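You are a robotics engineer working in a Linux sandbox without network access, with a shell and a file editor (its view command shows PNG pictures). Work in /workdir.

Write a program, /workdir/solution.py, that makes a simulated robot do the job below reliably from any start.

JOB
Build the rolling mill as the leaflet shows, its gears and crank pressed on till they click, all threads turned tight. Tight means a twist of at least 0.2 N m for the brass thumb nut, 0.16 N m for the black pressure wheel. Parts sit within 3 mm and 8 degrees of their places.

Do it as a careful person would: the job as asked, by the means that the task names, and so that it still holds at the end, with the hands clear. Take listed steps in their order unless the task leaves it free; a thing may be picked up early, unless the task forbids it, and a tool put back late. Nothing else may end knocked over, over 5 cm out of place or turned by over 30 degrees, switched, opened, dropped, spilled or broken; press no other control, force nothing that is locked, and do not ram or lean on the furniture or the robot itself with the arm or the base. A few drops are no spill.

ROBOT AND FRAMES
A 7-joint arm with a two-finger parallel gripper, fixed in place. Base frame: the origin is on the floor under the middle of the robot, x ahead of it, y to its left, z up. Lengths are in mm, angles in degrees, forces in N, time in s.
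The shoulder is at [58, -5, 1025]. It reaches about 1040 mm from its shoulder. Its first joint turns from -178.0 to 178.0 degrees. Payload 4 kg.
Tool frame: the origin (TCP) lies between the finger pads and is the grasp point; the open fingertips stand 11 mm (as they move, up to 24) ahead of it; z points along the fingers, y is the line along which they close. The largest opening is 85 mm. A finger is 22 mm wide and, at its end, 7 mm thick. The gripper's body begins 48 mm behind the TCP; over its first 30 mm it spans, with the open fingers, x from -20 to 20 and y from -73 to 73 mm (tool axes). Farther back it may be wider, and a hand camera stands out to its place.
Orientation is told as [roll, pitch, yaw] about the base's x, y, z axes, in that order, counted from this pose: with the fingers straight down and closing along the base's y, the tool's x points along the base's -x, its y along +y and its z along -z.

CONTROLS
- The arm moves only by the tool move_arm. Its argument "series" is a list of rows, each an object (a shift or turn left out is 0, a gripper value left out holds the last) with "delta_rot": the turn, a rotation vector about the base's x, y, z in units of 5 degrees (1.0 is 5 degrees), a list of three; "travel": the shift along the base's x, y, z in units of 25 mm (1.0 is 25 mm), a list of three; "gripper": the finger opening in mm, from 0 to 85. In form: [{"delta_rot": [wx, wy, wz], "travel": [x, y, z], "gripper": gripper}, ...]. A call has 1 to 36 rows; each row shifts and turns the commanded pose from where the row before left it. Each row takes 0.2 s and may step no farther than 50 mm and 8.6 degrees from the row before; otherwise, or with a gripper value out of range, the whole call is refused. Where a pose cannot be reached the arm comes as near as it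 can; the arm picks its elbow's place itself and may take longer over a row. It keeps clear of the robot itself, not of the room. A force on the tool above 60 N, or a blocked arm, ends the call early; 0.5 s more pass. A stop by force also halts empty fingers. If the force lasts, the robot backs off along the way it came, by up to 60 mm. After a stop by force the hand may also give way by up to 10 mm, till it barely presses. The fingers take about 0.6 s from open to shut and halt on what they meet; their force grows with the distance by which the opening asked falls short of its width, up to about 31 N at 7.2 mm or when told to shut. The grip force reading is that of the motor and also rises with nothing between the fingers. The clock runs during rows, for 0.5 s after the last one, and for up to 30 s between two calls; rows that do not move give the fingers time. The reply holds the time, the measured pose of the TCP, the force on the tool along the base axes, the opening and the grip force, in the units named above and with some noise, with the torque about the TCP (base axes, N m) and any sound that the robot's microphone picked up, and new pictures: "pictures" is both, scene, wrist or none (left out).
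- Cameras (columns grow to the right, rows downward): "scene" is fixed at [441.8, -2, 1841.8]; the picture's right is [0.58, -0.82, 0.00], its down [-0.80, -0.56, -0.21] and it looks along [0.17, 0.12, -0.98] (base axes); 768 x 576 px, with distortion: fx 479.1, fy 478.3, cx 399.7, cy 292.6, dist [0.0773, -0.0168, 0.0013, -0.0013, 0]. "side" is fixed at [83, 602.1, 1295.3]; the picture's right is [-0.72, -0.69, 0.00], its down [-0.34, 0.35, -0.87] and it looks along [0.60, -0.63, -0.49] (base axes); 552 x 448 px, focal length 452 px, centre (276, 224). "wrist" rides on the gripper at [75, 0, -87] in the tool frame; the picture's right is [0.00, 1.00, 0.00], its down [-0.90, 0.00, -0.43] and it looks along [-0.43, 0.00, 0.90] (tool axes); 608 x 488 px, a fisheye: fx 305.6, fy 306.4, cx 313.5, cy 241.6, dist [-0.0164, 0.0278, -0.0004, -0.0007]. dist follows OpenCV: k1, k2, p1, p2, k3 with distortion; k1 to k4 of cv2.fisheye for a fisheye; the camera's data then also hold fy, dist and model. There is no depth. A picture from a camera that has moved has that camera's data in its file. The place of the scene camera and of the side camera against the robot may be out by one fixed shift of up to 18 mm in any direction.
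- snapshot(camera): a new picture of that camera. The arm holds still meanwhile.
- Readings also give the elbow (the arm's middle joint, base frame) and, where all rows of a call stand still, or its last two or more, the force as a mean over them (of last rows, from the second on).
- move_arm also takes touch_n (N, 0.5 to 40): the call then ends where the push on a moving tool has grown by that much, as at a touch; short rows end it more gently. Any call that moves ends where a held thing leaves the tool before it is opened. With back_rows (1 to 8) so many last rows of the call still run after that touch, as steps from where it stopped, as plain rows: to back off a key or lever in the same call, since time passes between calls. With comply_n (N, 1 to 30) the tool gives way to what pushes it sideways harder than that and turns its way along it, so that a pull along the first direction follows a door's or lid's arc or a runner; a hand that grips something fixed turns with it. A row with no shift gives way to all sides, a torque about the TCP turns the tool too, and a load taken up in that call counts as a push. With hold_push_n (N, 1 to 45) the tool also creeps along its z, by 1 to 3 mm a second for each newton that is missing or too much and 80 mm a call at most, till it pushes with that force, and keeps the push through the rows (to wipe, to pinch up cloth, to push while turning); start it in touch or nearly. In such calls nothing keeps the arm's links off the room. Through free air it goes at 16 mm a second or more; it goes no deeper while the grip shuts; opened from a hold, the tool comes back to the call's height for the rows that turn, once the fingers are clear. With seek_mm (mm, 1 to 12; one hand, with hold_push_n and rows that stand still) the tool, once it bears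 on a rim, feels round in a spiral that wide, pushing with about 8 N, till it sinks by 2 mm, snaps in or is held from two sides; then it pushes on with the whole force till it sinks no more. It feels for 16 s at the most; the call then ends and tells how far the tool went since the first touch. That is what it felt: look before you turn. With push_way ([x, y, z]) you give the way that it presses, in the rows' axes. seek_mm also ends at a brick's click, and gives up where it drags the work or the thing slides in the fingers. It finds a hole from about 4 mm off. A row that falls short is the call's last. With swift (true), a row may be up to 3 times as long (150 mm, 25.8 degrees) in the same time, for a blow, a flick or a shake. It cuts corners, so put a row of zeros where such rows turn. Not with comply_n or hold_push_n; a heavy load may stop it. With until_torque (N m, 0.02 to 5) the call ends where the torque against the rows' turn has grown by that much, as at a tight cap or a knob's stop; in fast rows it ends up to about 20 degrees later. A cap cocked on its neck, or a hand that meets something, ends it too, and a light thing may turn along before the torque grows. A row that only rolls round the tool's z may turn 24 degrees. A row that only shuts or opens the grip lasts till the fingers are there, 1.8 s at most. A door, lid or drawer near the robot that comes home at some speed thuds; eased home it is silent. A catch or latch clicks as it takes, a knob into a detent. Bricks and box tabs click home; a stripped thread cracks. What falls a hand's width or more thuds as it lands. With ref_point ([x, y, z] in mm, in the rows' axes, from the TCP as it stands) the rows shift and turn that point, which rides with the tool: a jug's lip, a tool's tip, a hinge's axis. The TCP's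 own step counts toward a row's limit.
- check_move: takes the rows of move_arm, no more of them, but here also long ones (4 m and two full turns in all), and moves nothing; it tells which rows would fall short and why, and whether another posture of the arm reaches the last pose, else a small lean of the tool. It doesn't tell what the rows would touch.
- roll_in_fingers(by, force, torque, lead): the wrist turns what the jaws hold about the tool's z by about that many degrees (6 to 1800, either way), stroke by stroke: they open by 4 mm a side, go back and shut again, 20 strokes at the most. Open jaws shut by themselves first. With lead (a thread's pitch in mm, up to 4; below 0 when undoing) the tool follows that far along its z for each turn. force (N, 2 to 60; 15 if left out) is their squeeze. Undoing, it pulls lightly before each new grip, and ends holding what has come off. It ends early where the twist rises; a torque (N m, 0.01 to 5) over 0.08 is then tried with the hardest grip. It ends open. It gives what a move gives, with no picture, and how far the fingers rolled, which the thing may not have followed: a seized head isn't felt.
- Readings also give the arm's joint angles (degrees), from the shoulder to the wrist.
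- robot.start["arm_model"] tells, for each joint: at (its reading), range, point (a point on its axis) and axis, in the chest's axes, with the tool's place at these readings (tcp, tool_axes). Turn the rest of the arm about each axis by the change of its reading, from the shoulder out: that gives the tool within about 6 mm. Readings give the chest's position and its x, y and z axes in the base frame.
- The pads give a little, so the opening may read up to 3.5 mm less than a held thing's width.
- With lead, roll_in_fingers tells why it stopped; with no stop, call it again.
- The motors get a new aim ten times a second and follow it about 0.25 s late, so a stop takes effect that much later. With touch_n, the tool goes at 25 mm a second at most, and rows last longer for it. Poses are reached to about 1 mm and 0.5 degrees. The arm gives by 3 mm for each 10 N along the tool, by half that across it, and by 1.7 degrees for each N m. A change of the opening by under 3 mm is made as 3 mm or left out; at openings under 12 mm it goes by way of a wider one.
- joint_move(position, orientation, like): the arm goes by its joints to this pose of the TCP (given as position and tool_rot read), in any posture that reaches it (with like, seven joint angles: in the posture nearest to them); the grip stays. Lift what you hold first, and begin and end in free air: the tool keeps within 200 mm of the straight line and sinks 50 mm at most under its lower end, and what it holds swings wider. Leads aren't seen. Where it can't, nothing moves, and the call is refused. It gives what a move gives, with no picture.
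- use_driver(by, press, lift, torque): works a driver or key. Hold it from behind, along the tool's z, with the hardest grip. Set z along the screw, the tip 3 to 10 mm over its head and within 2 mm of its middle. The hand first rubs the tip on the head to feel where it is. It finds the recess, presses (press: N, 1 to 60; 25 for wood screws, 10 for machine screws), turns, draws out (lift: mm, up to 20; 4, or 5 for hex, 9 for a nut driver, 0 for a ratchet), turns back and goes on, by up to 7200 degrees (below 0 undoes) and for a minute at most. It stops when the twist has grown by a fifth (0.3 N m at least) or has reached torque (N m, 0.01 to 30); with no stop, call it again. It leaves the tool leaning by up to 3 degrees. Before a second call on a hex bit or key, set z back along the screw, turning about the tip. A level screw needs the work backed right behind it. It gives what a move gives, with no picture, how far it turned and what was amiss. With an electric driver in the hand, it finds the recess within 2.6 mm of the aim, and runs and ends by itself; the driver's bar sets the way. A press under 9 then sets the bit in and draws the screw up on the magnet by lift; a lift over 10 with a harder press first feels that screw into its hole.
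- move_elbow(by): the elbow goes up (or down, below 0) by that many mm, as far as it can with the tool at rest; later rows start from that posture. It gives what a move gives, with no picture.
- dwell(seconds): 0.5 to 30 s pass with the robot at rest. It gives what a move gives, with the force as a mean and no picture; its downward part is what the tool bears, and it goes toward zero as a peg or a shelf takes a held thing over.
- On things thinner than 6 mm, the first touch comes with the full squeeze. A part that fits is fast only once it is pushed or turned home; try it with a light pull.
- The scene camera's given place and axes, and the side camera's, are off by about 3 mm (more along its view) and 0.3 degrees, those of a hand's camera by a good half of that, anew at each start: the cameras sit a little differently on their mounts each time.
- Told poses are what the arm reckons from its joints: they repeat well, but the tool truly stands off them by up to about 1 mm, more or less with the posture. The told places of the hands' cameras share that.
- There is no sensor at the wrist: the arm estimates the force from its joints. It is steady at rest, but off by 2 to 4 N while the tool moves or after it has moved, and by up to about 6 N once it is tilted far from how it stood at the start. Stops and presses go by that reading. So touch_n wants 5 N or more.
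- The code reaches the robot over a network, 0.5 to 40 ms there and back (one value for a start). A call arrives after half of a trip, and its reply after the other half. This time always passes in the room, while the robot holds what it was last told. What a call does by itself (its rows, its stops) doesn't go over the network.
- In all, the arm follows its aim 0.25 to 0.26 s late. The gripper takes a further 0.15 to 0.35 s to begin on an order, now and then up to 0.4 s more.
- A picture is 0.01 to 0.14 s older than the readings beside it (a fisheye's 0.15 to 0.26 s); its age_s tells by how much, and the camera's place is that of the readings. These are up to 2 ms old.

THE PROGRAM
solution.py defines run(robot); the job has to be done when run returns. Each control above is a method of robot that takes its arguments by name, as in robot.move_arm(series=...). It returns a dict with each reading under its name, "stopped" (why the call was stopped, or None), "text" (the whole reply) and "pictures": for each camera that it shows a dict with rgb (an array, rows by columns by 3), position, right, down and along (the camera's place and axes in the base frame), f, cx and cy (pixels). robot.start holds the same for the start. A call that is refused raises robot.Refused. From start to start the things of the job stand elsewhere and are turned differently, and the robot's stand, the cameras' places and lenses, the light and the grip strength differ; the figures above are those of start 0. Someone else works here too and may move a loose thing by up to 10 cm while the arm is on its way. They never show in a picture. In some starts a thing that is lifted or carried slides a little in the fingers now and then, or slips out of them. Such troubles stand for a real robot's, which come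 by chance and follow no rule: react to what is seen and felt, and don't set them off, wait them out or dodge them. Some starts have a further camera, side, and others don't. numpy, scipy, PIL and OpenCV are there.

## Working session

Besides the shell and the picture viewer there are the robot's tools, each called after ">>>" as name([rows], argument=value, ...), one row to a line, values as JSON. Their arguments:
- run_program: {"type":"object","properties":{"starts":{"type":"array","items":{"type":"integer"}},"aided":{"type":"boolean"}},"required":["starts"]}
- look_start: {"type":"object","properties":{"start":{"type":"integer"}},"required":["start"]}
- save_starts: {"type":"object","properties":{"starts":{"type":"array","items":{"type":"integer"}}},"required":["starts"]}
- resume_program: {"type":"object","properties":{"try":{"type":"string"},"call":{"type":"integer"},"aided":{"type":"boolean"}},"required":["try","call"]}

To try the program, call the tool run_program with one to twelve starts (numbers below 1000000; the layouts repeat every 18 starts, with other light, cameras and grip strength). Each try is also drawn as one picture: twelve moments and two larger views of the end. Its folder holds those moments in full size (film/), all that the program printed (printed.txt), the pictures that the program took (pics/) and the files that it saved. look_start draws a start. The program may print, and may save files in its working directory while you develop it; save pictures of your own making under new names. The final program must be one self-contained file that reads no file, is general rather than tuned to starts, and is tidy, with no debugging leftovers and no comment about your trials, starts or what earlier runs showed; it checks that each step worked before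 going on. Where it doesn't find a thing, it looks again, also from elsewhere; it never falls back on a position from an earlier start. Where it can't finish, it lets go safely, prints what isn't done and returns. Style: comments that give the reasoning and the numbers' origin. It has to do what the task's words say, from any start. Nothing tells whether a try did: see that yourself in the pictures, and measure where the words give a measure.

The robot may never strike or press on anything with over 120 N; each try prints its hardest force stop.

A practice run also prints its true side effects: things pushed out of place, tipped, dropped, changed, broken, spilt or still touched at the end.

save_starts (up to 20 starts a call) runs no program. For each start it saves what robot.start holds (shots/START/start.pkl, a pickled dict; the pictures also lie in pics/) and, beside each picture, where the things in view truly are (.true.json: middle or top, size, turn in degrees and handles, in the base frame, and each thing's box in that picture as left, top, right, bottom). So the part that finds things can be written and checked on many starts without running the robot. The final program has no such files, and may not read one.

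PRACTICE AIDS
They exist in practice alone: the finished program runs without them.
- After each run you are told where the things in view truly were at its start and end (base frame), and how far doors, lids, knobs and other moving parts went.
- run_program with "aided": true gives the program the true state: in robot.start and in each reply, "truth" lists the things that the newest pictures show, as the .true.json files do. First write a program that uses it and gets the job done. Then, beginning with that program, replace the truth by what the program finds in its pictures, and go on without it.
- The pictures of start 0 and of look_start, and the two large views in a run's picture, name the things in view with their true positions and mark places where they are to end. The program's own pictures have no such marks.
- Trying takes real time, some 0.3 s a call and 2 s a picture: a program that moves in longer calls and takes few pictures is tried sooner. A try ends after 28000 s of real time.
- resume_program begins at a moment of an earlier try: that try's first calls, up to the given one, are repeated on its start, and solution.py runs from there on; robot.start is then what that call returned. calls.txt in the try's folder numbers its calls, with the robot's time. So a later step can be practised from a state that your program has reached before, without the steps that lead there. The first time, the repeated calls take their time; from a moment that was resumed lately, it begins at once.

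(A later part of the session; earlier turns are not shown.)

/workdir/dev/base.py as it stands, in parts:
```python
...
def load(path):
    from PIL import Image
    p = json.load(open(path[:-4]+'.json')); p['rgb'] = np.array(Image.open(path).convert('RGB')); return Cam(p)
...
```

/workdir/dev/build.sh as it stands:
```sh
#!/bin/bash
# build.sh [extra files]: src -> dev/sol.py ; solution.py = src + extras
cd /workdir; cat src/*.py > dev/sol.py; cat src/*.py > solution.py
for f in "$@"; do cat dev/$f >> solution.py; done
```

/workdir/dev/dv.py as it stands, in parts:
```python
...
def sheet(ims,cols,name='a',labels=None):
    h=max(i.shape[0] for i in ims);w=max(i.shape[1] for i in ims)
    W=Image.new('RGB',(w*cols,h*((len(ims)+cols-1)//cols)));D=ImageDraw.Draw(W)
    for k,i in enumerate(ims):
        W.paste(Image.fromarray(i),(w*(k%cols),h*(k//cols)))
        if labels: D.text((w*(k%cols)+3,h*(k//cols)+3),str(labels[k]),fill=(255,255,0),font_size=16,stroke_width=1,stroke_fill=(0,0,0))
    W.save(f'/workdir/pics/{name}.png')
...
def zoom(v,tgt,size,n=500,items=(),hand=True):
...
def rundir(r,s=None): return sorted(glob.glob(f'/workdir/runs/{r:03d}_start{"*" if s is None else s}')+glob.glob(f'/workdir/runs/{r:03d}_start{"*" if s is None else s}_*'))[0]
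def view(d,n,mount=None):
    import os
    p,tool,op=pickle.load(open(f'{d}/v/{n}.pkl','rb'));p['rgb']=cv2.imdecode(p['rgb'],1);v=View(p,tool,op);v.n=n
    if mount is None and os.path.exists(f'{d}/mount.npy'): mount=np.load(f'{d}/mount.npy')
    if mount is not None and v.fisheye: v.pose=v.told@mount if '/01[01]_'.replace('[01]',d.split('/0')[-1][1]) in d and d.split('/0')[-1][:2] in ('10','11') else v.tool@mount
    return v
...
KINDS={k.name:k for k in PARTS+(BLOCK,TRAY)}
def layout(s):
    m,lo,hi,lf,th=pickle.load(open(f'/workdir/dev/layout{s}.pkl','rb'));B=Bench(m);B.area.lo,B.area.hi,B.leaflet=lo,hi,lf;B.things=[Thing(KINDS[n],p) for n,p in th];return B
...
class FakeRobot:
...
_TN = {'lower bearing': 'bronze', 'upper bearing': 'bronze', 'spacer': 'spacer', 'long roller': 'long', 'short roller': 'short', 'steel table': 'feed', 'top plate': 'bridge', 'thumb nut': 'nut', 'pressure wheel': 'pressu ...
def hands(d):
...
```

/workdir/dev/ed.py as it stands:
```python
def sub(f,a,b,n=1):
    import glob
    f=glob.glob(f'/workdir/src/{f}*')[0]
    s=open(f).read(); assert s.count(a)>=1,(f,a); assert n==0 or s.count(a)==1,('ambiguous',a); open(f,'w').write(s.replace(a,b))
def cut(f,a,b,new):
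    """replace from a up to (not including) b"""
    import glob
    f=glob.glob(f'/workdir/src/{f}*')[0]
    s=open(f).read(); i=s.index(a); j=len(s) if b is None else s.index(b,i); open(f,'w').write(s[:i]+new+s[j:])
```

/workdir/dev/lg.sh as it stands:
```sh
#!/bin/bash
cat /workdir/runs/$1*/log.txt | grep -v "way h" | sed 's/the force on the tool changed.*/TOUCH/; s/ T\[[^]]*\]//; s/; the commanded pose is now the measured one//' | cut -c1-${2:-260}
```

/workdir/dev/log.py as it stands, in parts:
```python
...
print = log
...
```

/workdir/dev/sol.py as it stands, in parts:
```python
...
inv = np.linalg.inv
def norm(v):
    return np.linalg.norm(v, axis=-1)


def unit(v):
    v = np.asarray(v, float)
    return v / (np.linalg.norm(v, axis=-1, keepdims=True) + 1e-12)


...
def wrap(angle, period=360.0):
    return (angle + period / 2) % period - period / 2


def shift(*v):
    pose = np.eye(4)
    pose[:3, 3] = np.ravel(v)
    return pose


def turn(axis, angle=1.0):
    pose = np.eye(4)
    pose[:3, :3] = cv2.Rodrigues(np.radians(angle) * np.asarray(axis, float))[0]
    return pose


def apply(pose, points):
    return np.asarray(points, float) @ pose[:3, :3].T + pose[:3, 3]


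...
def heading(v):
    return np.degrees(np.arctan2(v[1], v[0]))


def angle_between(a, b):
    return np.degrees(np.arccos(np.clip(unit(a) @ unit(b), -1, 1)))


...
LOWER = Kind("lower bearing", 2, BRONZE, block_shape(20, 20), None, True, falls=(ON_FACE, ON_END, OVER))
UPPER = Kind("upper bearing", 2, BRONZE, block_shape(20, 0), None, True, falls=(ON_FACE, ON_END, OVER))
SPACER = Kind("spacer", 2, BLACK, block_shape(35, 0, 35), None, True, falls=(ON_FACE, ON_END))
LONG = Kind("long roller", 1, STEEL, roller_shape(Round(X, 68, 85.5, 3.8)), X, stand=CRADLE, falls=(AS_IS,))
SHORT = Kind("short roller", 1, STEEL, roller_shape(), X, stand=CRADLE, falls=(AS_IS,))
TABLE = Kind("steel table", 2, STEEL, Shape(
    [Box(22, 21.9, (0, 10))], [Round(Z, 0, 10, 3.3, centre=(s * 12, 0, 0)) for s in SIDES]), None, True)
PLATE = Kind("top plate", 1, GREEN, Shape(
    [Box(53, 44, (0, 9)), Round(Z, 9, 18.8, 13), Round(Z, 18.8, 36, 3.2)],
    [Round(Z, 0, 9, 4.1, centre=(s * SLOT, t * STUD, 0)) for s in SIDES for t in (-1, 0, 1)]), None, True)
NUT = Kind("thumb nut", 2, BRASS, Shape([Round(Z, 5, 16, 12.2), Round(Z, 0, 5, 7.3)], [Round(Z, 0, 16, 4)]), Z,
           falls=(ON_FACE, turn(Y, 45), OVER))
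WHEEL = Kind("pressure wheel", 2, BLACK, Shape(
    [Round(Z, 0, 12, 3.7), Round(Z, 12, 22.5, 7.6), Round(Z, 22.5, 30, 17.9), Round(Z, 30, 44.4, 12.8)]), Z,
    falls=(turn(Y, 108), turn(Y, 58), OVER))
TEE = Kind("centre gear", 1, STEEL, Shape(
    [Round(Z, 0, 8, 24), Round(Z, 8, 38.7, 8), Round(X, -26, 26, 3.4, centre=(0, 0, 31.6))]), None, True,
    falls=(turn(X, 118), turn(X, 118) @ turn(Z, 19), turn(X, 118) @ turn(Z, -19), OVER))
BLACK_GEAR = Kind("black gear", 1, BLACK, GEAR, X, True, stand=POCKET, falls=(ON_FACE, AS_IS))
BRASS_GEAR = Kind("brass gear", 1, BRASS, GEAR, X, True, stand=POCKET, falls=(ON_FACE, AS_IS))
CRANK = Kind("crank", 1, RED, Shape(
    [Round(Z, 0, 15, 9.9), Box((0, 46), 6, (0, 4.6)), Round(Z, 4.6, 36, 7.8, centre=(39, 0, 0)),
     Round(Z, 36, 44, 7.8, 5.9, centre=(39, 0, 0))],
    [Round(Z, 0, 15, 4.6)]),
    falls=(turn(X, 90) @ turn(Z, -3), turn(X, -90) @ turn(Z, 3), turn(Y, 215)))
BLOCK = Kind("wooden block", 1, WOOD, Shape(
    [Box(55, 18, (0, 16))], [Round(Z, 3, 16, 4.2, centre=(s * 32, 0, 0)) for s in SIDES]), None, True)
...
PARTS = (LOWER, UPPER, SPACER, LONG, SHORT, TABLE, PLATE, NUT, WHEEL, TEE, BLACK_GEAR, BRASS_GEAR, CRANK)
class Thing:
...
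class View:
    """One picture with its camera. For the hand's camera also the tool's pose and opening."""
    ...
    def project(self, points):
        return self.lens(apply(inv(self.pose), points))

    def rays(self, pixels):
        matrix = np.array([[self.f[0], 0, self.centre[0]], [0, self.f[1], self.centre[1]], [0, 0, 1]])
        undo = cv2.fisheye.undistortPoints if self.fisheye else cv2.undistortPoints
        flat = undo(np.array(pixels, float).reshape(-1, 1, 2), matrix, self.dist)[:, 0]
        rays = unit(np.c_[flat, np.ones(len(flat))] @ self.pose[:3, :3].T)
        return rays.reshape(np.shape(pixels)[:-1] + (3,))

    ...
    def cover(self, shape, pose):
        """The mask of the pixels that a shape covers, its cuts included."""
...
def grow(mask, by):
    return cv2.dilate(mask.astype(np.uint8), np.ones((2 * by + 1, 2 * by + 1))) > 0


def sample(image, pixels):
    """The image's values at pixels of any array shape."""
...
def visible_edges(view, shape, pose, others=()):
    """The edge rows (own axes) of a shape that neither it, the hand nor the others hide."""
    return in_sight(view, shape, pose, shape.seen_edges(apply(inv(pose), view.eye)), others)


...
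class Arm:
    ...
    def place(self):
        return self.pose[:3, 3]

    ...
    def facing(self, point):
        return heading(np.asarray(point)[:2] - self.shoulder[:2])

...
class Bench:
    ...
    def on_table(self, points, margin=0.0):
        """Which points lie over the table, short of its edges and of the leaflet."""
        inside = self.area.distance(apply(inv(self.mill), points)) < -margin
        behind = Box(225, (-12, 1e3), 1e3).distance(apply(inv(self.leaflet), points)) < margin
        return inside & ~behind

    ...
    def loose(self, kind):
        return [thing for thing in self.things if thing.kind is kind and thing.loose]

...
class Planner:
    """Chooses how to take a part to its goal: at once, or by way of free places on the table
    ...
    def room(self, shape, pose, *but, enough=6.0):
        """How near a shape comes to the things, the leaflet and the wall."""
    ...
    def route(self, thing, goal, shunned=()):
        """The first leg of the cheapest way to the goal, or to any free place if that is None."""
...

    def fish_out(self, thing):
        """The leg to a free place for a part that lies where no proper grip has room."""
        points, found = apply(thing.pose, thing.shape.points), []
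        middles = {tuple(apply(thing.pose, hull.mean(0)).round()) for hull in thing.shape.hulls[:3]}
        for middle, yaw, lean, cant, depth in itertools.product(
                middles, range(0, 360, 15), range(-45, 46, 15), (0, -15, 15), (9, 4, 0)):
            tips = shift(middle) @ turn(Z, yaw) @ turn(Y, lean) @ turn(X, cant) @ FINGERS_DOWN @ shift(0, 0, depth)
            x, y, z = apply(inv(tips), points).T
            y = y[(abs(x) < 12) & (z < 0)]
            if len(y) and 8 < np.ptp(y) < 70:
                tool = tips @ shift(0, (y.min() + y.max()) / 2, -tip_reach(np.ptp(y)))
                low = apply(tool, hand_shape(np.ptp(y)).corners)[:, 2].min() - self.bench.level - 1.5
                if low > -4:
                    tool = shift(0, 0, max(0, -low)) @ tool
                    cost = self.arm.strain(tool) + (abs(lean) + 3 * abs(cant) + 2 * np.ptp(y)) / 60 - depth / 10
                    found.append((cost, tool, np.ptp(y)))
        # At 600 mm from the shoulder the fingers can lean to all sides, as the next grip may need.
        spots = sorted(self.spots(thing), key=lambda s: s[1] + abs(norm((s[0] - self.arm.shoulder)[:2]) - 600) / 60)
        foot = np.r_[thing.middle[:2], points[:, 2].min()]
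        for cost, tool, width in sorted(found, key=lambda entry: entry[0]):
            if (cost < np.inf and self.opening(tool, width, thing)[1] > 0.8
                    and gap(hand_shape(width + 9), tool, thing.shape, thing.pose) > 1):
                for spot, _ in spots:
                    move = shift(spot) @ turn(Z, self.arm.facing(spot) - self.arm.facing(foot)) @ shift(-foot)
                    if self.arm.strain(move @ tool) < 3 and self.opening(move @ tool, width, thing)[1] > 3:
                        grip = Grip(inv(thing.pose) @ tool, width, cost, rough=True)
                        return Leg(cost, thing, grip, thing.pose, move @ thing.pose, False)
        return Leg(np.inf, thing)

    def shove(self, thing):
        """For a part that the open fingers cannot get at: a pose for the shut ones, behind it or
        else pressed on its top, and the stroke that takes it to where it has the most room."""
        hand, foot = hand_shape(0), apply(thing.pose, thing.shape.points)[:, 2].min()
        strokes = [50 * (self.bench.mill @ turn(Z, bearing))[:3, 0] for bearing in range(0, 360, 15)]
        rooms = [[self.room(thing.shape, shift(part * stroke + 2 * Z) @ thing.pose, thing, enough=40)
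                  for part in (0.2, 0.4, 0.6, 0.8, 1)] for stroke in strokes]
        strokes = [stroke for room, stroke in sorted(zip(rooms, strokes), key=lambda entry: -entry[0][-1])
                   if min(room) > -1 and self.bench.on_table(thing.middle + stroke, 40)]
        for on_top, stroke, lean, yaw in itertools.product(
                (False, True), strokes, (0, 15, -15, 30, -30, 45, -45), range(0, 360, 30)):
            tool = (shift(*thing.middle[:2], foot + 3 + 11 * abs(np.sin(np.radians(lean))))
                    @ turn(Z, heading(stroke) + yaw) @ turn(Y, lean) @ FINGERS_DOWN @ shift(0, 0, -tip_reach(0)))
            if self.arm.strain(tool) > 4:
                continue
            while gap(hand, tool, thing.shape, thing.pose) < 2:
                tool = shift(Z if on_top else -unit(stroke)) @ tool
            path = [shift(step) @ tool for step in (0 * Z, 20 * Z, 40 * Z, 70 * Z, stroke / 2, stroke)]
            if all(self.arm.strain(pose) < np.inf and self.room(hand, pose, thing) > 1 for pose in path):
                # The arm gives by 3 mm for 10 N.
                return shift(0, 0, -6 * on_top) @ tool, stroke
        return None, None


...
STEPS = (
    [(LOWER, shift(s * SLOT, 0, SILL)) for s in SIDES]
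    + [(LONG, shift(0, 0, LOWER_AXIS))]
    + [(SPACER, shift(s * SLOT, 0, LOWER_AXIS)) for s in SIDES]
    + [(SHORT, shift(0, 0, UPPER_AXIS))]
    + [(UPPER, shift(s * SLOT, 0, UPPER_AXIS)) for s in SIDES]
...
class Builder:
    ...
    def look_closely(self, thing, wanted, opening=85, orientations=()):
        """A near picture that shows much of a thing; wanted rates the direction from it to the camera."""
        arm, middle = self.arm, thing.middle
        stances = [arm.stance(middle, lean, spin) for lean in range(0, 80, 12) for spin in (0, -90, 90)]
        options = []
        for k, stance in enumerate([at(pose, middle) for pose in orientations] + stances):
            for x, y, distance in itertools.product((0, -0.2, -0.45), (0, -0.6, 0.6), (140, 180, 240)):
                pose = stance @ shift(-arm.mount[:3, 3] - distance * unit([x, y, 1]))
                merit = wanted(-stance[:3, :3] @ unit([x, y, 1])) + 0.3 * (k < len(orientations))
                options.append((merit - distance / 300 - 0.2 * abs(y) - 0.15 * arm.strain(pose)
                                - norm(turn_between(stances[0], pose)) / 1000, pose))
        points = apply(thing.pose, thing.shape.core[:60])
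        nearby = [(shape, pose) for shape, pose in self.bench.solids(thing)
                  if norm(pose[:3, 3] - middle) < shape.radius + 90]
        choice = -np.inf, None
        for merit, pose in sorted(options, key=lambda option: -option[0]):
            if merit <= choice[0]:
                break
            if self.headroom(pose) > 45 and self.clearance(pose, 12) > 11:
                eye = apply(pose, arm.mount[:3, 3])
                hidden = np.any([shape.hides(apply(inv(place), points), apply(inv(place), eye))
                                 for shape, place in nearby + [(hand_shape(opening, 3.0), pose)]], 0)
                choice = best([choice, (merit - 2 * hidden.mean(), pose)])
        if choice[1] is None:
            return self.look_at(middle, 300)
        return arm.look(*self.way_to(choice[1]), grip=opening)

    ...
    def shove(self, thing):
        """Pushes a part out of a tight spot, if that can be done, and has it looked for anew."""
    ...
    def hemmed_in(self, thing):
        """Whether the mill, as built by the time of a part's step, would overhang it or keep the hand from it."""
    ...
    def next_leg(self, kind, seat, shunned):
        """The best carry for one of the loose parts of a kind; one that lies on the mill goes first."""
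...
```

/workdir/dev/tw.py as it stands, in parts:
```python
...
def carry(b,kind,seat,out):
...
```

```bash
cd /workdir/dev; python3 -c "
from dv import *
d=rundir(27,3602);h=pickle.load(open(d+'/h77.pkl','rb'))
vs=[view(d,n) for n in (77,78)]
sheet([v.rgb for v in vs]+[zoom(v,apply(v.tool@h['in_hand'],[0,0,0]),150,600,[(SHORT.shape,v.tool@h['in_hand'])]) for v in vs],2)
"
```

```text
(no output)
```

View /workdir/pics/a.png

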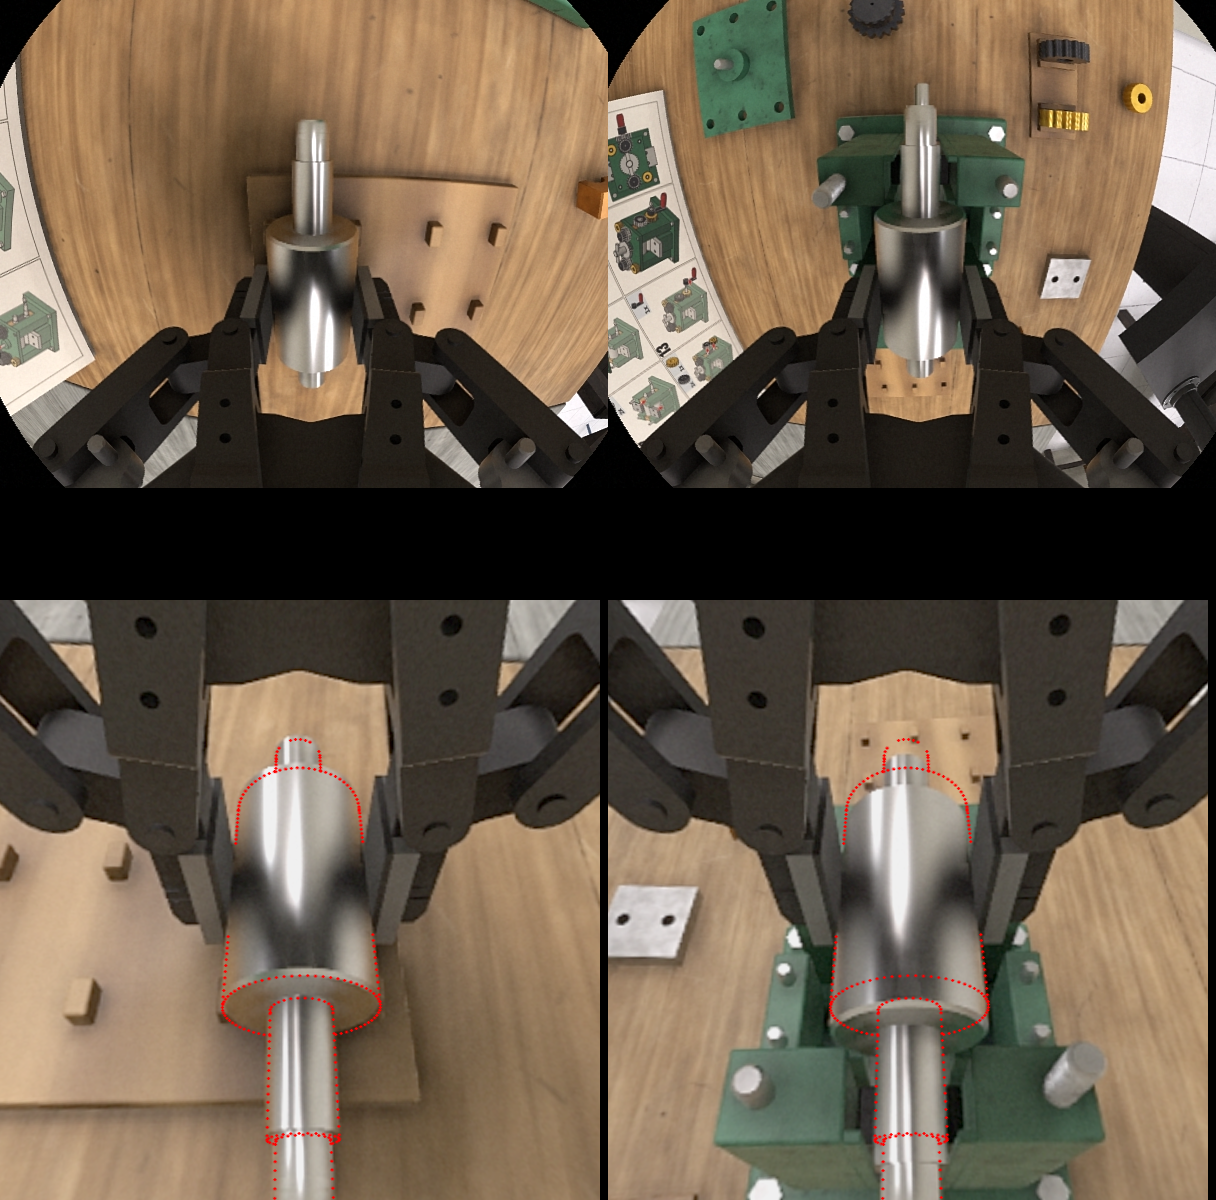

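```bash
cd /workdir/dev; export OMP_NUM_THREADS=1 OPENBLAS_NUM_THREADS=1; cat > sl3.py <<'E'
from dv import *
from dv import _TN
n=0
for d in sorted(glob.glob('/workdir/runs/0[2]*')):
    H={h['n']:h for h in (pickle.load(open(f,'rb')) for f in glob.glob(d+'/h*.pkl'))}
    for k in sorted(H):
        h=H[k]
        if h['tag']=='grip' or not h['truth'] or h.get('first') not in H: continue
        K=KINDS[h['kind']];I=H[h['first']]['in_hand'];e=[]
        for hh in (H[h['first']],h):
            tool=pickle.load(open(f"{d}/v/{hh['n']}.pkl",'rb'))[1]
            m=apply(tool@I,K.shape.middle);T=[t for t in hh['truth'] if _TN.get(K.name,K.name) in t['name'] and norm(m-t['centre'])<20]
            e.append((inv(tool)[:3,:3]@(T[0]['centre']-m),wrap(T[0]['tilt']-angle_between(Z,(tool@I)[:3,2]),90)) if T else None)
        if all(e):
            n+=1;dd=e[1][0]-e[0][0]
            if norm(dd)>1.6: print(d[-12:],k,K.name,dd.round(1),'tilt',round(e[1][1]-e[0][1]),'down',-tool[2,:3].round(2))
print(n)
E
python3 sl3.py
```

```text
/020_start16 101 pressure wheel [-0.9  1.6  1.4] tilt 3 down [0.86 0.   0.5 ]
s/020_start4 107 thumb nut [-0.1 -0.2  9.3] tilt 0 down [-0. -0.  1.]
s/020_start4 108 thumb nut [ 0.7  0.2 11.1] tilt -1 down [0.01 0.01 1.  ]
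s/020_start9 83 pressure wheel [-1.4  0.1 -1. ] tilt 2 down [ 0.87 -0.    0.5 ]
/022_start10 53 steel table [-0.5  1.5 -0.4] tilt 0 down [ 0.26 -0.    0.97]
/022_start12 43 upper bearing [ 0.4 -0.1  2.7] tilt 0 down [ 0. -0.  1.]
/022_start12 63 thumb nut [-0.2 -0.7  1.8] tilt -1 down [ 0. -0.  1.]
/022_start12 73 pressure wheel [-1.1  0.1  4.7] tilt 0 down [-0.17 -0.    0.99]
/022_start15 68 top plate [ 0.6 -0.8  5.3] tilt 0 down [ 0.01 -0.    1.  ]
s/022_start3 90 pressure wheel [-0.5  1.6 -0.2] tilt 0 down [0.82 0.   0.58]
s/022_start6 53 steel table [0.7 0.6 2.7] tilt 6 down [0. 0. 1.]
s/022_start7 59 steel table [ 1.   2.2 -0.2] tilt 0 down [0.17 0.   0.98]
s/022_start7 63 top plate [ 0.9 -1.3  0.2] tilt 0 down [-0. -0.  1.]
s/022_start8 93 pressure wheel [-0.2 -0.5  1.8] tilt 1 down [-0.34 -0.    0.94]
/023_start19 85 thumb nut [-1.  -1.7  0.5] tilt 0 down [0.18 0.01 0.98]
/024_start75 129 pressure wheel [-1.2  1.9  0.5] tilt 0 down [ 0.82 -0.    0.57]
026_start100 68 upper bearing [-0.   1.7 -0.6] tilt 0 down [0. 0. 1.]
026_start101 78 steel table [-0.1  0.5  3.3] tilt 8 down [-0. -0.  1.]
026_start101 82 top plate [-0.9  0.2  4.7] tilt 0 down [-0.17  0.    0.98]
/026_start93 26 lower bearing [2.1 0.2 0.4] tilt 0 down [-0.    0.01  1.  ]
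/026_start93 53 spacer [ 0.2 -0.   4. ] tilt 0 down [-0.01  0.    1.  ]
326
```

```bash
cd /workdir/dev; export OMP_NUM_THREADS=1 OPENBLAS_NUM_THREADS=1; cat > sl4.py <<'E'
from dv import *
import sys
def slide(first,view,shape,I):
    pose=first.tool@I
    pixels = np.argwhere(grow(first.cover(shape, pose), 3) & ~grow(~first.open_pixels, 2))[:, ::-1]
    edges = apply(pose, visible_edges(first, shape, pose)[:, :3])
    if len(pixels) < 300 or not len(edges): return None
    pixels=pixels[::len(pixels)//3000+1]
    depths = norm(edges - first.eye)[KDTree(first.project(edges)).query(pixels)[1]]
    points = apply(inv(first.tool), first.eye + first.rays(pixels) * depths[:, None])
    before = np.ravel([sample(m, pixels) for m in first.edge_maps])
    L={}
    for dx in range(-7,8):
      for dz in range(0,15):
        moved = view.project(apply(view.tool, points + [dx,0,dz]))
        now = np.ravel([sample(m, moved) for m in view.edge_maps])
        L[dx,dz]=unit(before - before.mean()) @ unit(now - now.mean())
    b=max(L,key=L.get);z=max(range(15),key=lambda z:L[0,z])
    return b,round(L[b],2),z,round(L[0,z],2),round(L[0,0],2)
for d in sorted(sum([glob.glob(f'/workdir/runs/{p}') for p in sys.argv[1:]],[])):
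    for k,a,b,I,e in hands(d):
        r=slide(a,b,k.shape,I);t=(e[1][0]-e[0][0]) if all(e) else None
        if r and (r[1]>r[4]+.05) or t is not None and norm(t[[0,2]])>1.6: print(d[-12:],b.n,k.name,*r,'true',t,flush=True)
E
(timeout 560 python3 sl4.py '020_*' '022_*' > o1.txt & timeout 560 python3 sl4.py '026_*' '027_*' > o2.txt; wait); cat o1.txt o2.txt
```

```text
/020_start16 101 pressure wheel (0, 2) 0.38 2 0.38 0.29 true [-0.88  1.64  1.39]
s/020_start4 46 long roller (0, 3) 0.73 3 0.73 0.64 true None
s/020_start4 47 long roller (0, 3) 0.73 3 0.73 0.62 true None
s/020_start4 69 short roller (0, 2) 0.72 2 0.72 0.65 true None
s/020_start4 107 thumb nut (-2, 12) 0.76 9 0.76 0.07 true [-0.08 -0.15  9.3 ]
s/020_start4 108 thumb nut (0, 11) 0.74 11 0.74 0.15 true [ 0.69  0.21 11.09]
s/020_start4 149 crank (2, 1) 0.5 3 0.45 0.33 true None
s/020_start9 50 upper bearing (-6, 10) 0.64 0 0.54 0.54 true [-0.98 -0.94  0.42]
s/020_start9 83 pressure wheel (0, 0) 0.25 0 0.25 0.25 true [-1.39  0.1  -1.03]
/022_start12 43 upper bearing (-1, 4) 0.75 3 0.74 0.52 true [ 0.43 -0.06  2.7 ]
/022_start12 63 thumb nut (-2, 5) 0.67 2 0.66 0.4 true [-0.19 -0.69  1.8 ]
/022_start12 73 pressure wheel (-1, 5) 0.51 3 0.5 0.25 true [-1.07  0.12  4.68]
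/022_start15 68 top plate (0, 6) 0.7 6 0.7 0.42 true [ 0.65 -0.83  5.29]
s/022_start3 57 upper bearing (-7, 13) 0.59 1 0.48 0.45 true [-0.7  -1.36 -0.34]
s/022_start6 33 spacer (-1, 6) 0.75 4 0.74 0.3 true None
s/022_start6 53 steel table (-4, 6) 0.8 1 0.7 0.66 true [0.68 0.57 2.7 ]
s/022_start7 107 crank (-5, 13) 0.6 4 0.56 0.39 true None
s/022_start7 111 crank (-5, 14) 0.64 4 0.59 0.34 true None
s/022_start8 17 lower bearing (-1, 3) 0.74 1 0.73 0.6 true None
s/022_start8 44 short roller (0, 3) 0.74 3 0.74 0.65 true None
s/022_start8 93 pressure wheel (0, 2) 0.65 2 0.65 0.45 true [-0.15 -0.55  1.83]
026_start100 55 short roller (-1, 4) 0.7 2 0.7 0.59 true None
026_start101 78 steel table (-7, 10) 0.72 1 0.6 0.57 true [-0.07  0.54  3.3 ]
026_start101 82 top plate (-1, 4) 0.76 3 0.71 0.59 true [-0.94  0.17  4.71]
026_start107 21 lower bearing (-1, 3) 0.63 1 0.62 0.54 true None
026_start107 41 spacer (1, 3) 0.7 4 0.69 0.27 true None
026_start107 59 spacer (-1, 3) 0.67 2 0.67 0.49 true None
026_start107 67 upper bearing (-2, 6) 0.67 2 0.65 0.53 true None
/026_start90 92 thumb nut (-2, 2) 0.54 0 0.48 0.48 true [-0.29 -0.09 -0.69]
/026_start91 25 long roller (-1, 4) 0.73 2 0.73 0.63 true None
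/026_start91 29 spacer (1, 2) 0.58 3 0.58 0.23 true None
/026_start93 26 lower bearing (0, 0) 0.66 0 0.66 0.66 true [2.14 0.19 0.4 ]
/026_start93 53 spacer (0, 4) 0.7 4 0.7 0.21 true [ 0.23 -0.03  4.01]
/026_start93 65 upper bearing (-6, 11) 0.67 0 0.58 0.58 true [-0.99 -1.02  0.46]
/026_start96 52 upper bearing (-7, 13) 0.61 1 0.56 0.55 true None
27_start3600 28 lower bearing (-1, 3) 0.61 2 0.61 0.45 true None
27_start3600 45 short roller (0, 4) 0.68 4 0.68 0.55 true None
27_start3602 78 short roller (5, 3) 0.73 14 0.64 0.51 true None
27_start3603 45 upper bearing (-3, 6) 0.73 1 0.69 0.67 true None
27_start3609 47 upper bearing (-7, 12) 0.7 0 0.63 0.63 true None
27_start3609 51 upper bearing (-6, 11) 0.67 0 0.61 0.61 true None
27_start3609 112 crank (0, 2) 0.64 2 0.64 0.49 true None
```

```bash
cd /workdir/dev; ./lg.sh 027_start3602 170 | awk '{print NR": "$0}' | grep -B14 -A8 -E "j\[-?(1[0-9][0-9]|[7-9][0-9]) " | head -80
```

```text
1:   view 1
2:   view 2
3: scene [545.98 273.39 745.98] 0.6815850734710693
4:   #1 t6 move n17 p[371.6 -61.4 1086.1] F[-2.2 -0.5 -1.1] o85.0 g0.0 j[-101 96 -8 82 -52] 
5:   #2 t9 move n15 p[449.2 220.4 1086.2] F[-1.7 -1.2 -0.9] o85.0 g0.0 j[-135 75 -16 88 18] 
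6:   #3 t17 join position=[450.1 219.46 1085.98] orientation=[0.0 0.0 -150.64] like=[29.36 15.0 0.0 85.0 0.0 80.0 0.0] p[449.9 220.1 1086.0] F[-1.5 0.4 -0.1] o85.0 g0.2 j[1 
7:   #4 t18 move n5 pic p[493.7 242.7 1045.9] F[-0.3 0.8 -0.2] o85.0 g0.2 j[2 72 -1 81 1] 
8:   view 3
9: wrist [547.84 275.48 739.19] 0.7748098373413086
10:   #5 t23 move n18 pic p[560.8 260.6 929.6] F[-1.5 -0.3 -0.3] o85.0 g0.0 j[-19 70 14 70 93] 
11:   view 4
12:   #6 t27 move n18 pic p[530.6 265.9 929.1] F[-1.2 1.2 -0.2] o85.0 g0.0 j[4 77 -3 67 2] 
13:   view 5
```

```bash
cd /workdir/dev; export OMP_NUM_THREADS=1 OPENBLAS_NUM_THREADS=1; python3 -c "
from dv import *
for s in range(18):
    B=layout(s);A=Builder(FakeRobot(s)).arm;M=np.array([apply(inv(B.mill),t.middle) for t in B.things])
    print(s,B.area.lo[:2],B.area.hi[:2],'leaf',apply(inv(B.mill),B.leaflet[:3,3])[:2].round(),'sh',apply(inv(B.mill),A.shoulder).round(),'parts',M.min(0)[:2].round(),M.max(0)[:2].round())
"; awk 'length>120 && !/#DEV/ {print FILENAME": "FNR": "length}' ../src/*.py
```

```text
0 [-362. -230.] [498. 562.] leaf [-61. 241.] sh [-351. -487.  286.] parts [-241. -165.] [448. 141.]
1 [-358. -230.] [498.   554.18] leaf [-20. 244.] sh [-151. -538.  285.] parts [-289. -191.] [418. 186.]
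2 [-358. -230.] [498. 562.] leaf [-112.  233.] sh [-151. -538.  285.] parts [-201. -180.] [415. 288.]
3 [-362. -230.] [498. 558.] leaf [-26. 246.] sh [-200. -538.  286.] parts [-277. -164.] [445. 206.]
4 [-362. -230.] [498. 562.] leaf [-116.  224.] sh [-151. -489.  284.] parts [-288. -192.] [415. 180.]
5 [-358. -230.] [502. 554.] leaf [ 20. 210.] sh [-251. -587.  286.] parts [-315. -208.] [413. 136.]
6 [-358. -230.] [498. 554.] leaf [ -0. 238.] sh [-150. -537.  286.] parts [-261. -189.] [444. 194.]
7 [-358. -230.] [498. 386.] leaf [-16. 243.] sh [ 147. -530.  288.] parts [-303. -188.] [415. 181.]
8 [-362. -230.] [498. 554.] leaf [-22. 225.] sh [-151. -538.  287.] parts [-286. -145.] [337. 227.]
9 [-362. -230.] [498. 562.] leaf [-52. 234.] sh [-300. -488.  286.] parts [-232. -168.] [459. 254.]
10 [-362. -230.] [498. 514.] leaf [ 38. 236.] sh [-100. -539.  285.] parts [-301. -204.] [340. 278.]
11 [-362. -230.] [498. 558.] leaf [-28. 227.] sh [-200. -588.  287.] parts [-292. -181.] [416. 208.]
12 [-358. -230.] [498. 350.] leaf [ 48. 206.] sh [  57. -520.  286.] parts [-256. -168.] [377. 246.]
13 [-362. -230.] [498.   446.13] leaf [ 84. 214.] sh [-200. -489.  286.] parts [-293. -204.] [442. 123.]
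14 [-362. -230.] [498. 562.] leaf [-116.  208.] sh [-200. -488.  286.] parts [-238. -171.] [328. 283.]
15 [-362. -230.] [498. 378.] leaf [ 16. 246.] sh [  -0. -538.  285.] parts [-275. -177.] [431. 165.]
16 [-358. -230.] [498. 402.] leaf [-48. 202.] sh [ 157. -620.  286.] parts [-202. -184.] [377. 223.]
17 [-362. -230.] [498. 442.] leaf [104. 221.] sh [-251. -588.  286.] parts [-281. -194.] [410. 157.]
../src/20_shapes.py: 41: 121
../src/50_bench.py: 339: 131
../src/70_builder.py: 183: 122
```

```bash
cd /workdir/dev; export OMP_NUM_THREADS=1 OPENBLAS_NUM_THREADS=1; python3 -c "
from dv import *
ims=[]
for s in range(18):
    B=layout(s);v=View(FakeRobot(s).start['pictures']['scene'])
    g=np.stack(np.meshgrid(np.arange(-520,560,3.),np.arange(620,-280,-3.),8),-1)[:,:,0]
    ims.append(cv2.remap(v.rgb,v.project(apply(B.mill,g)).astype(np.float32),None,1))
sheet(ims,6,labels=list(range(18)))
"
```

```text
(no output)
```

View /workdir/pics/a.png

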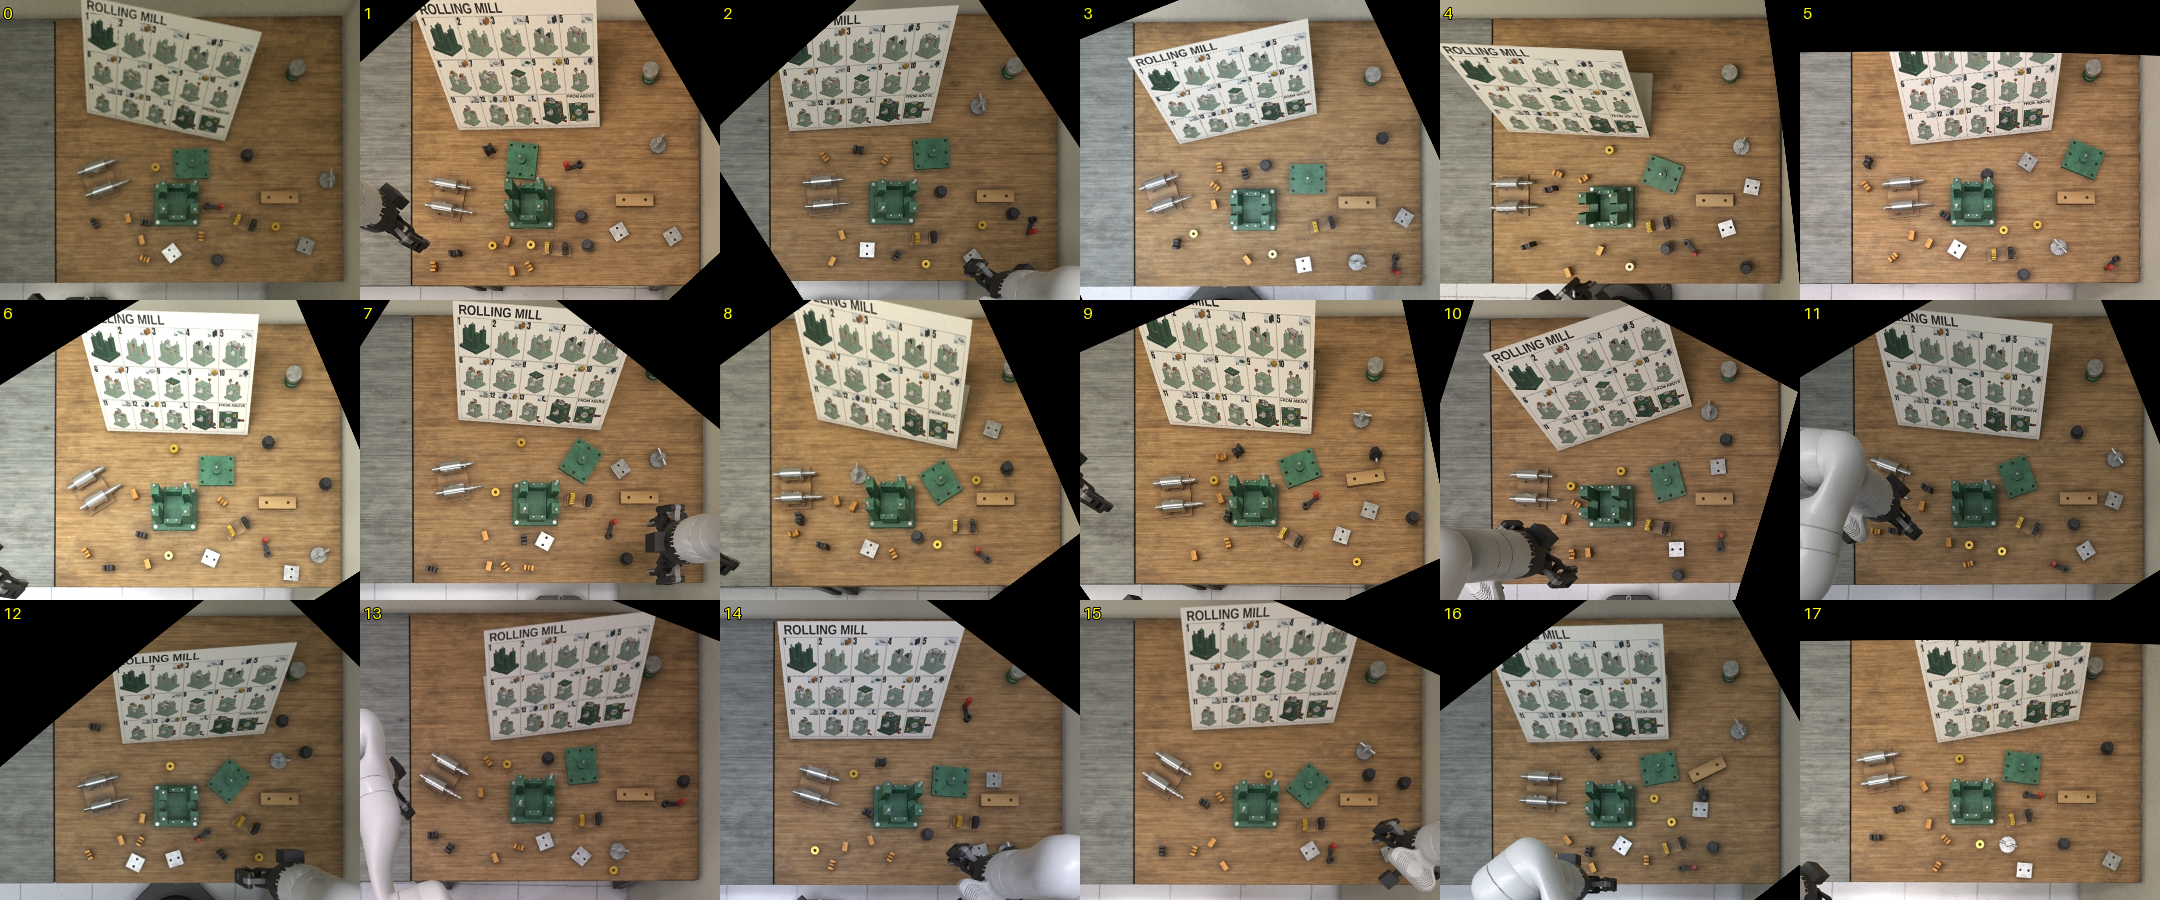

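```bash
cd /workdir/dev; export OMP_NUM_THREADS=1 OPENBLAS_NUM_THREADS=1; cat > ts.py <<'E'
from tw import *
LS=[layout(s) for s in range(18)];AS=[Builder(FakeRobot(s)).arm for s in range(18)]
far={}
for L,A in zip(LS,AS):
    for t in L.things: far[t.kind]=max(far.get(t.kind,0),norm((t.middle-A.shoulder)[:2]))
def synth(seed):
    rng=np.random.default_rng(seed);s=seed%18;b=Builder(FakeRobot(s));B=b.bench=layout(s);P=b.planner=Planner(b.arm,B)
    B.things=[t for t in B.things if t.kind is BLOCK]
    groups=[(LONG,SHORT),(BRASS_GEAR,BLACK_GEAR),(PLATE,)]+[(k,) for k in (TEE,CRANK,LOWER,UPPER,SPACER,TABLE,NUT,WHEEL) for _ in range(k.count)]
    for g in groups:
        for _ in range(500):
            L=LS[rng.integers(18)];ts=[]
            for k in g:
                c=[t for t in L.things if t.kind is k]
                if c: ts.append(Thing(k,B.mill@inv(L.mill)@c[rng.integers(len(c))].pose))
            if len(ts)<len(g): continue
            m=np.mean([t.middle for t in ts],0);M=shift(m+rng.normal(0,20,3)*[1,1,0])@turn(Z,rng.uniform(-1,1)*(15 if len(g)>1 else 180))@shift(-m)
            for t in ts: t.pose=M@t.pose
            if all(B.on_table(apply(t.pose,t.shape.points),5).all() and P.room(t.shape,t.pose,enough=20)>10 and (not t.kind.stand or P.room(t.kind.stand,t.pose)>3) and norm((t.middle-b.arm.shoulder)[:2])<far[t.kind]+25 for t in ts): break
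        B.things+=ts;B.stands=[(t.kind.stand,t.pose) for t in B.things if t.kind.stand]
    return b
if __name__=='__main__':
  for seed in eval(sys.argv[1]):
    b=synth(seed);B,P=b.bench,b.planner;out=[]
    for t in B.things:
        if t.kind in PARTS and norm(t.middle-B.mill[:3,3])<140 and b.hemmed_in(t):
            l=P.route(t,None);out.append(f'ROOM {t.kind.name} {l.cost:.1f}')
            if l.grip: t.pose=l.to
    for kind,seat in STEPS:
        carry(b,kind,seat,out)
        if out and out[-1][:4] in ('NONE','LOOP'):
            t=B.loose(kind)[0];out.append(str(apply(inv(B.mill),t.middle).round())+' d%.0f'%norm((t.middle-b.arm.shoulder)[:2]));t.pose=B.mill@seat;t.loose=False
    print(seed,' '.join(o for o in out if not re.fullmatch(r'\[[a-z ]+ [\d.]+ (via)? +0\.\ds\]',o)),flush=True)
E
(timeout 570 python3 ts.py "range(0,36)" > o1.txt &  timeout 570 python3 ts.py "range(36,72)" > o2.txt; wait); cat o1.txt o2.txt
```

```text
0 
1 
2 
3 
4 
5 ROOM thumb nut 8.2
6 
7 
8 
9 
10 
11 
12 
13 
14 
15 
16 
17 
18 <black gear near cl=10 slack=2 bmax=92 bmin=77 roll=42 span=681 hr=40 at0/15>
19 
20 
21 
22 
36 <brass gear near cl=10 slack=1 bmax=99 bmin=77 roll=25 span=667 hr=40 at0/12>
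37 
38 
39 
40 
41 
42 
43 
44 
45 
46 
47 NONE steel table [271.  79.   5.] d816
48 
49 
50 
51 
52 
53 
54 
55 
56 
57 [steel table 2.4 Rvia  0.1s] <thumb nut near cl=3 slack=10 bmax=103 bmin=90 roll=47 span=713 hr=20 at16/18>
58 
```

```bash
cd /workdir/dev; export OMP_NUM_THREADS=1 OPENBLAS_NUM_THREADS=1; python3 - <<'E'
from ed import *
sub('60','''        # At 600 mm from the shoulder the fingers can lean to all sides, as the next grip may need.
        spots = sorted(self.spots(thing), key=lambda s: s[1] + abs(norm((s[0] - self.arm.shoulder)[:2]) - 600) / 60)
''','''        spots = sorted(self.spots(thing), key=lambda entry: entry[1] + self.unhandiness(entry[0]) / 60)
''')
sub('60','''    def fish_out(self, thing):''','''    def unhandiness(self, point):
        """How far a place is off the ring, 600 mm round the shoulder, where the fingers can lean to all sides."""
        return abs(norm((point - self.arm.shoulder)[:2]) - 600)

    def fish_out(self, thing):''')
cut('60','''        strokes = [50 * (self.bench.mill''','''        for on_top, stroke, lean, yaw in''','''        options = []
        for bearing in range(0, 360, 15):
            stroke = 50 * (self.bench.mill @ turn(Z, bearing))[:3, 0]
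            rooms = [self.room(thing.shape, shift(part * stroke + 2 * Z) @ thing.pose, thing, enough=40)
                     for part in (0.2, 0.4, 0.6, 0.8, 1)]
            if min(rooms) > -1 and self.bench.on_table(thing.middle + stroke, 40):
                options.append((0.2 * self.unhandiness(thing.middle + stroke) - rooms[-1], stroke))
        strokes = [stroke for _, stroke in sorted(options, key=lambda option: option[0])]
''')
sub('60','and the stroke that takes it to where it has the most room."""','and the stroke that takes it to a roomy and handy place."""')
E
./build.sh log.py ck.py; cat > t4.py <<'E'
from ts import *
b=synth(47);B,P=b.bench,b.planner;out=[]
print({k.name:round(v) for k,v in far.items()})
for kind,seat in STEPS[:9]:
    t=min(B.loose(kind),key=lambda t:norm(t.middle-b.arm.shoulder));t.pose=B.mill@seat;t.loose=False
t=B.loose(TABLE)[0];print(heading(t.pose[:3,0])-b.arm.facing(t.middle),[(x.kind.name,apply(inv(B.mill),x.middle).round()) for x in B.things if norm(x.middle-t.middle)<120])
tool,st=P.shove(t);print(tool is not None and (apply(inv(B.mill),tool[:3,3]),inv(B.mill)[:3,:3]@st,angle_between(-Z,tool[:3,2])))
t.pose=shift(st)@t.pose;print(b.next_leg(*STEPS[9],[]).cost)
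E
python3 t4.py
```

```text
{'steel table': 886, 'thumb nut': 769, 'top plate': 928, 'upper bearing': 645, 'pressure wheel': 982, 'centre gear': 975, 'brass gear': 688, 'lower bearing': 678, 'spacer': 807, 'crank': 872, 'long roller': 724, 'black gear': 713, 'short roller': 788, 'wooden block': 844}
169.28700146734136 [('wooden block', array([306.,  20.,   8.])), ('steel table', array([401.,  70.,   5.]))]
(array([402.18,  23.33,  29.47]), array([-12.94,  48.3 ,   0.  ]), np.float64(30.000000000198483))
14.404722460146942
```

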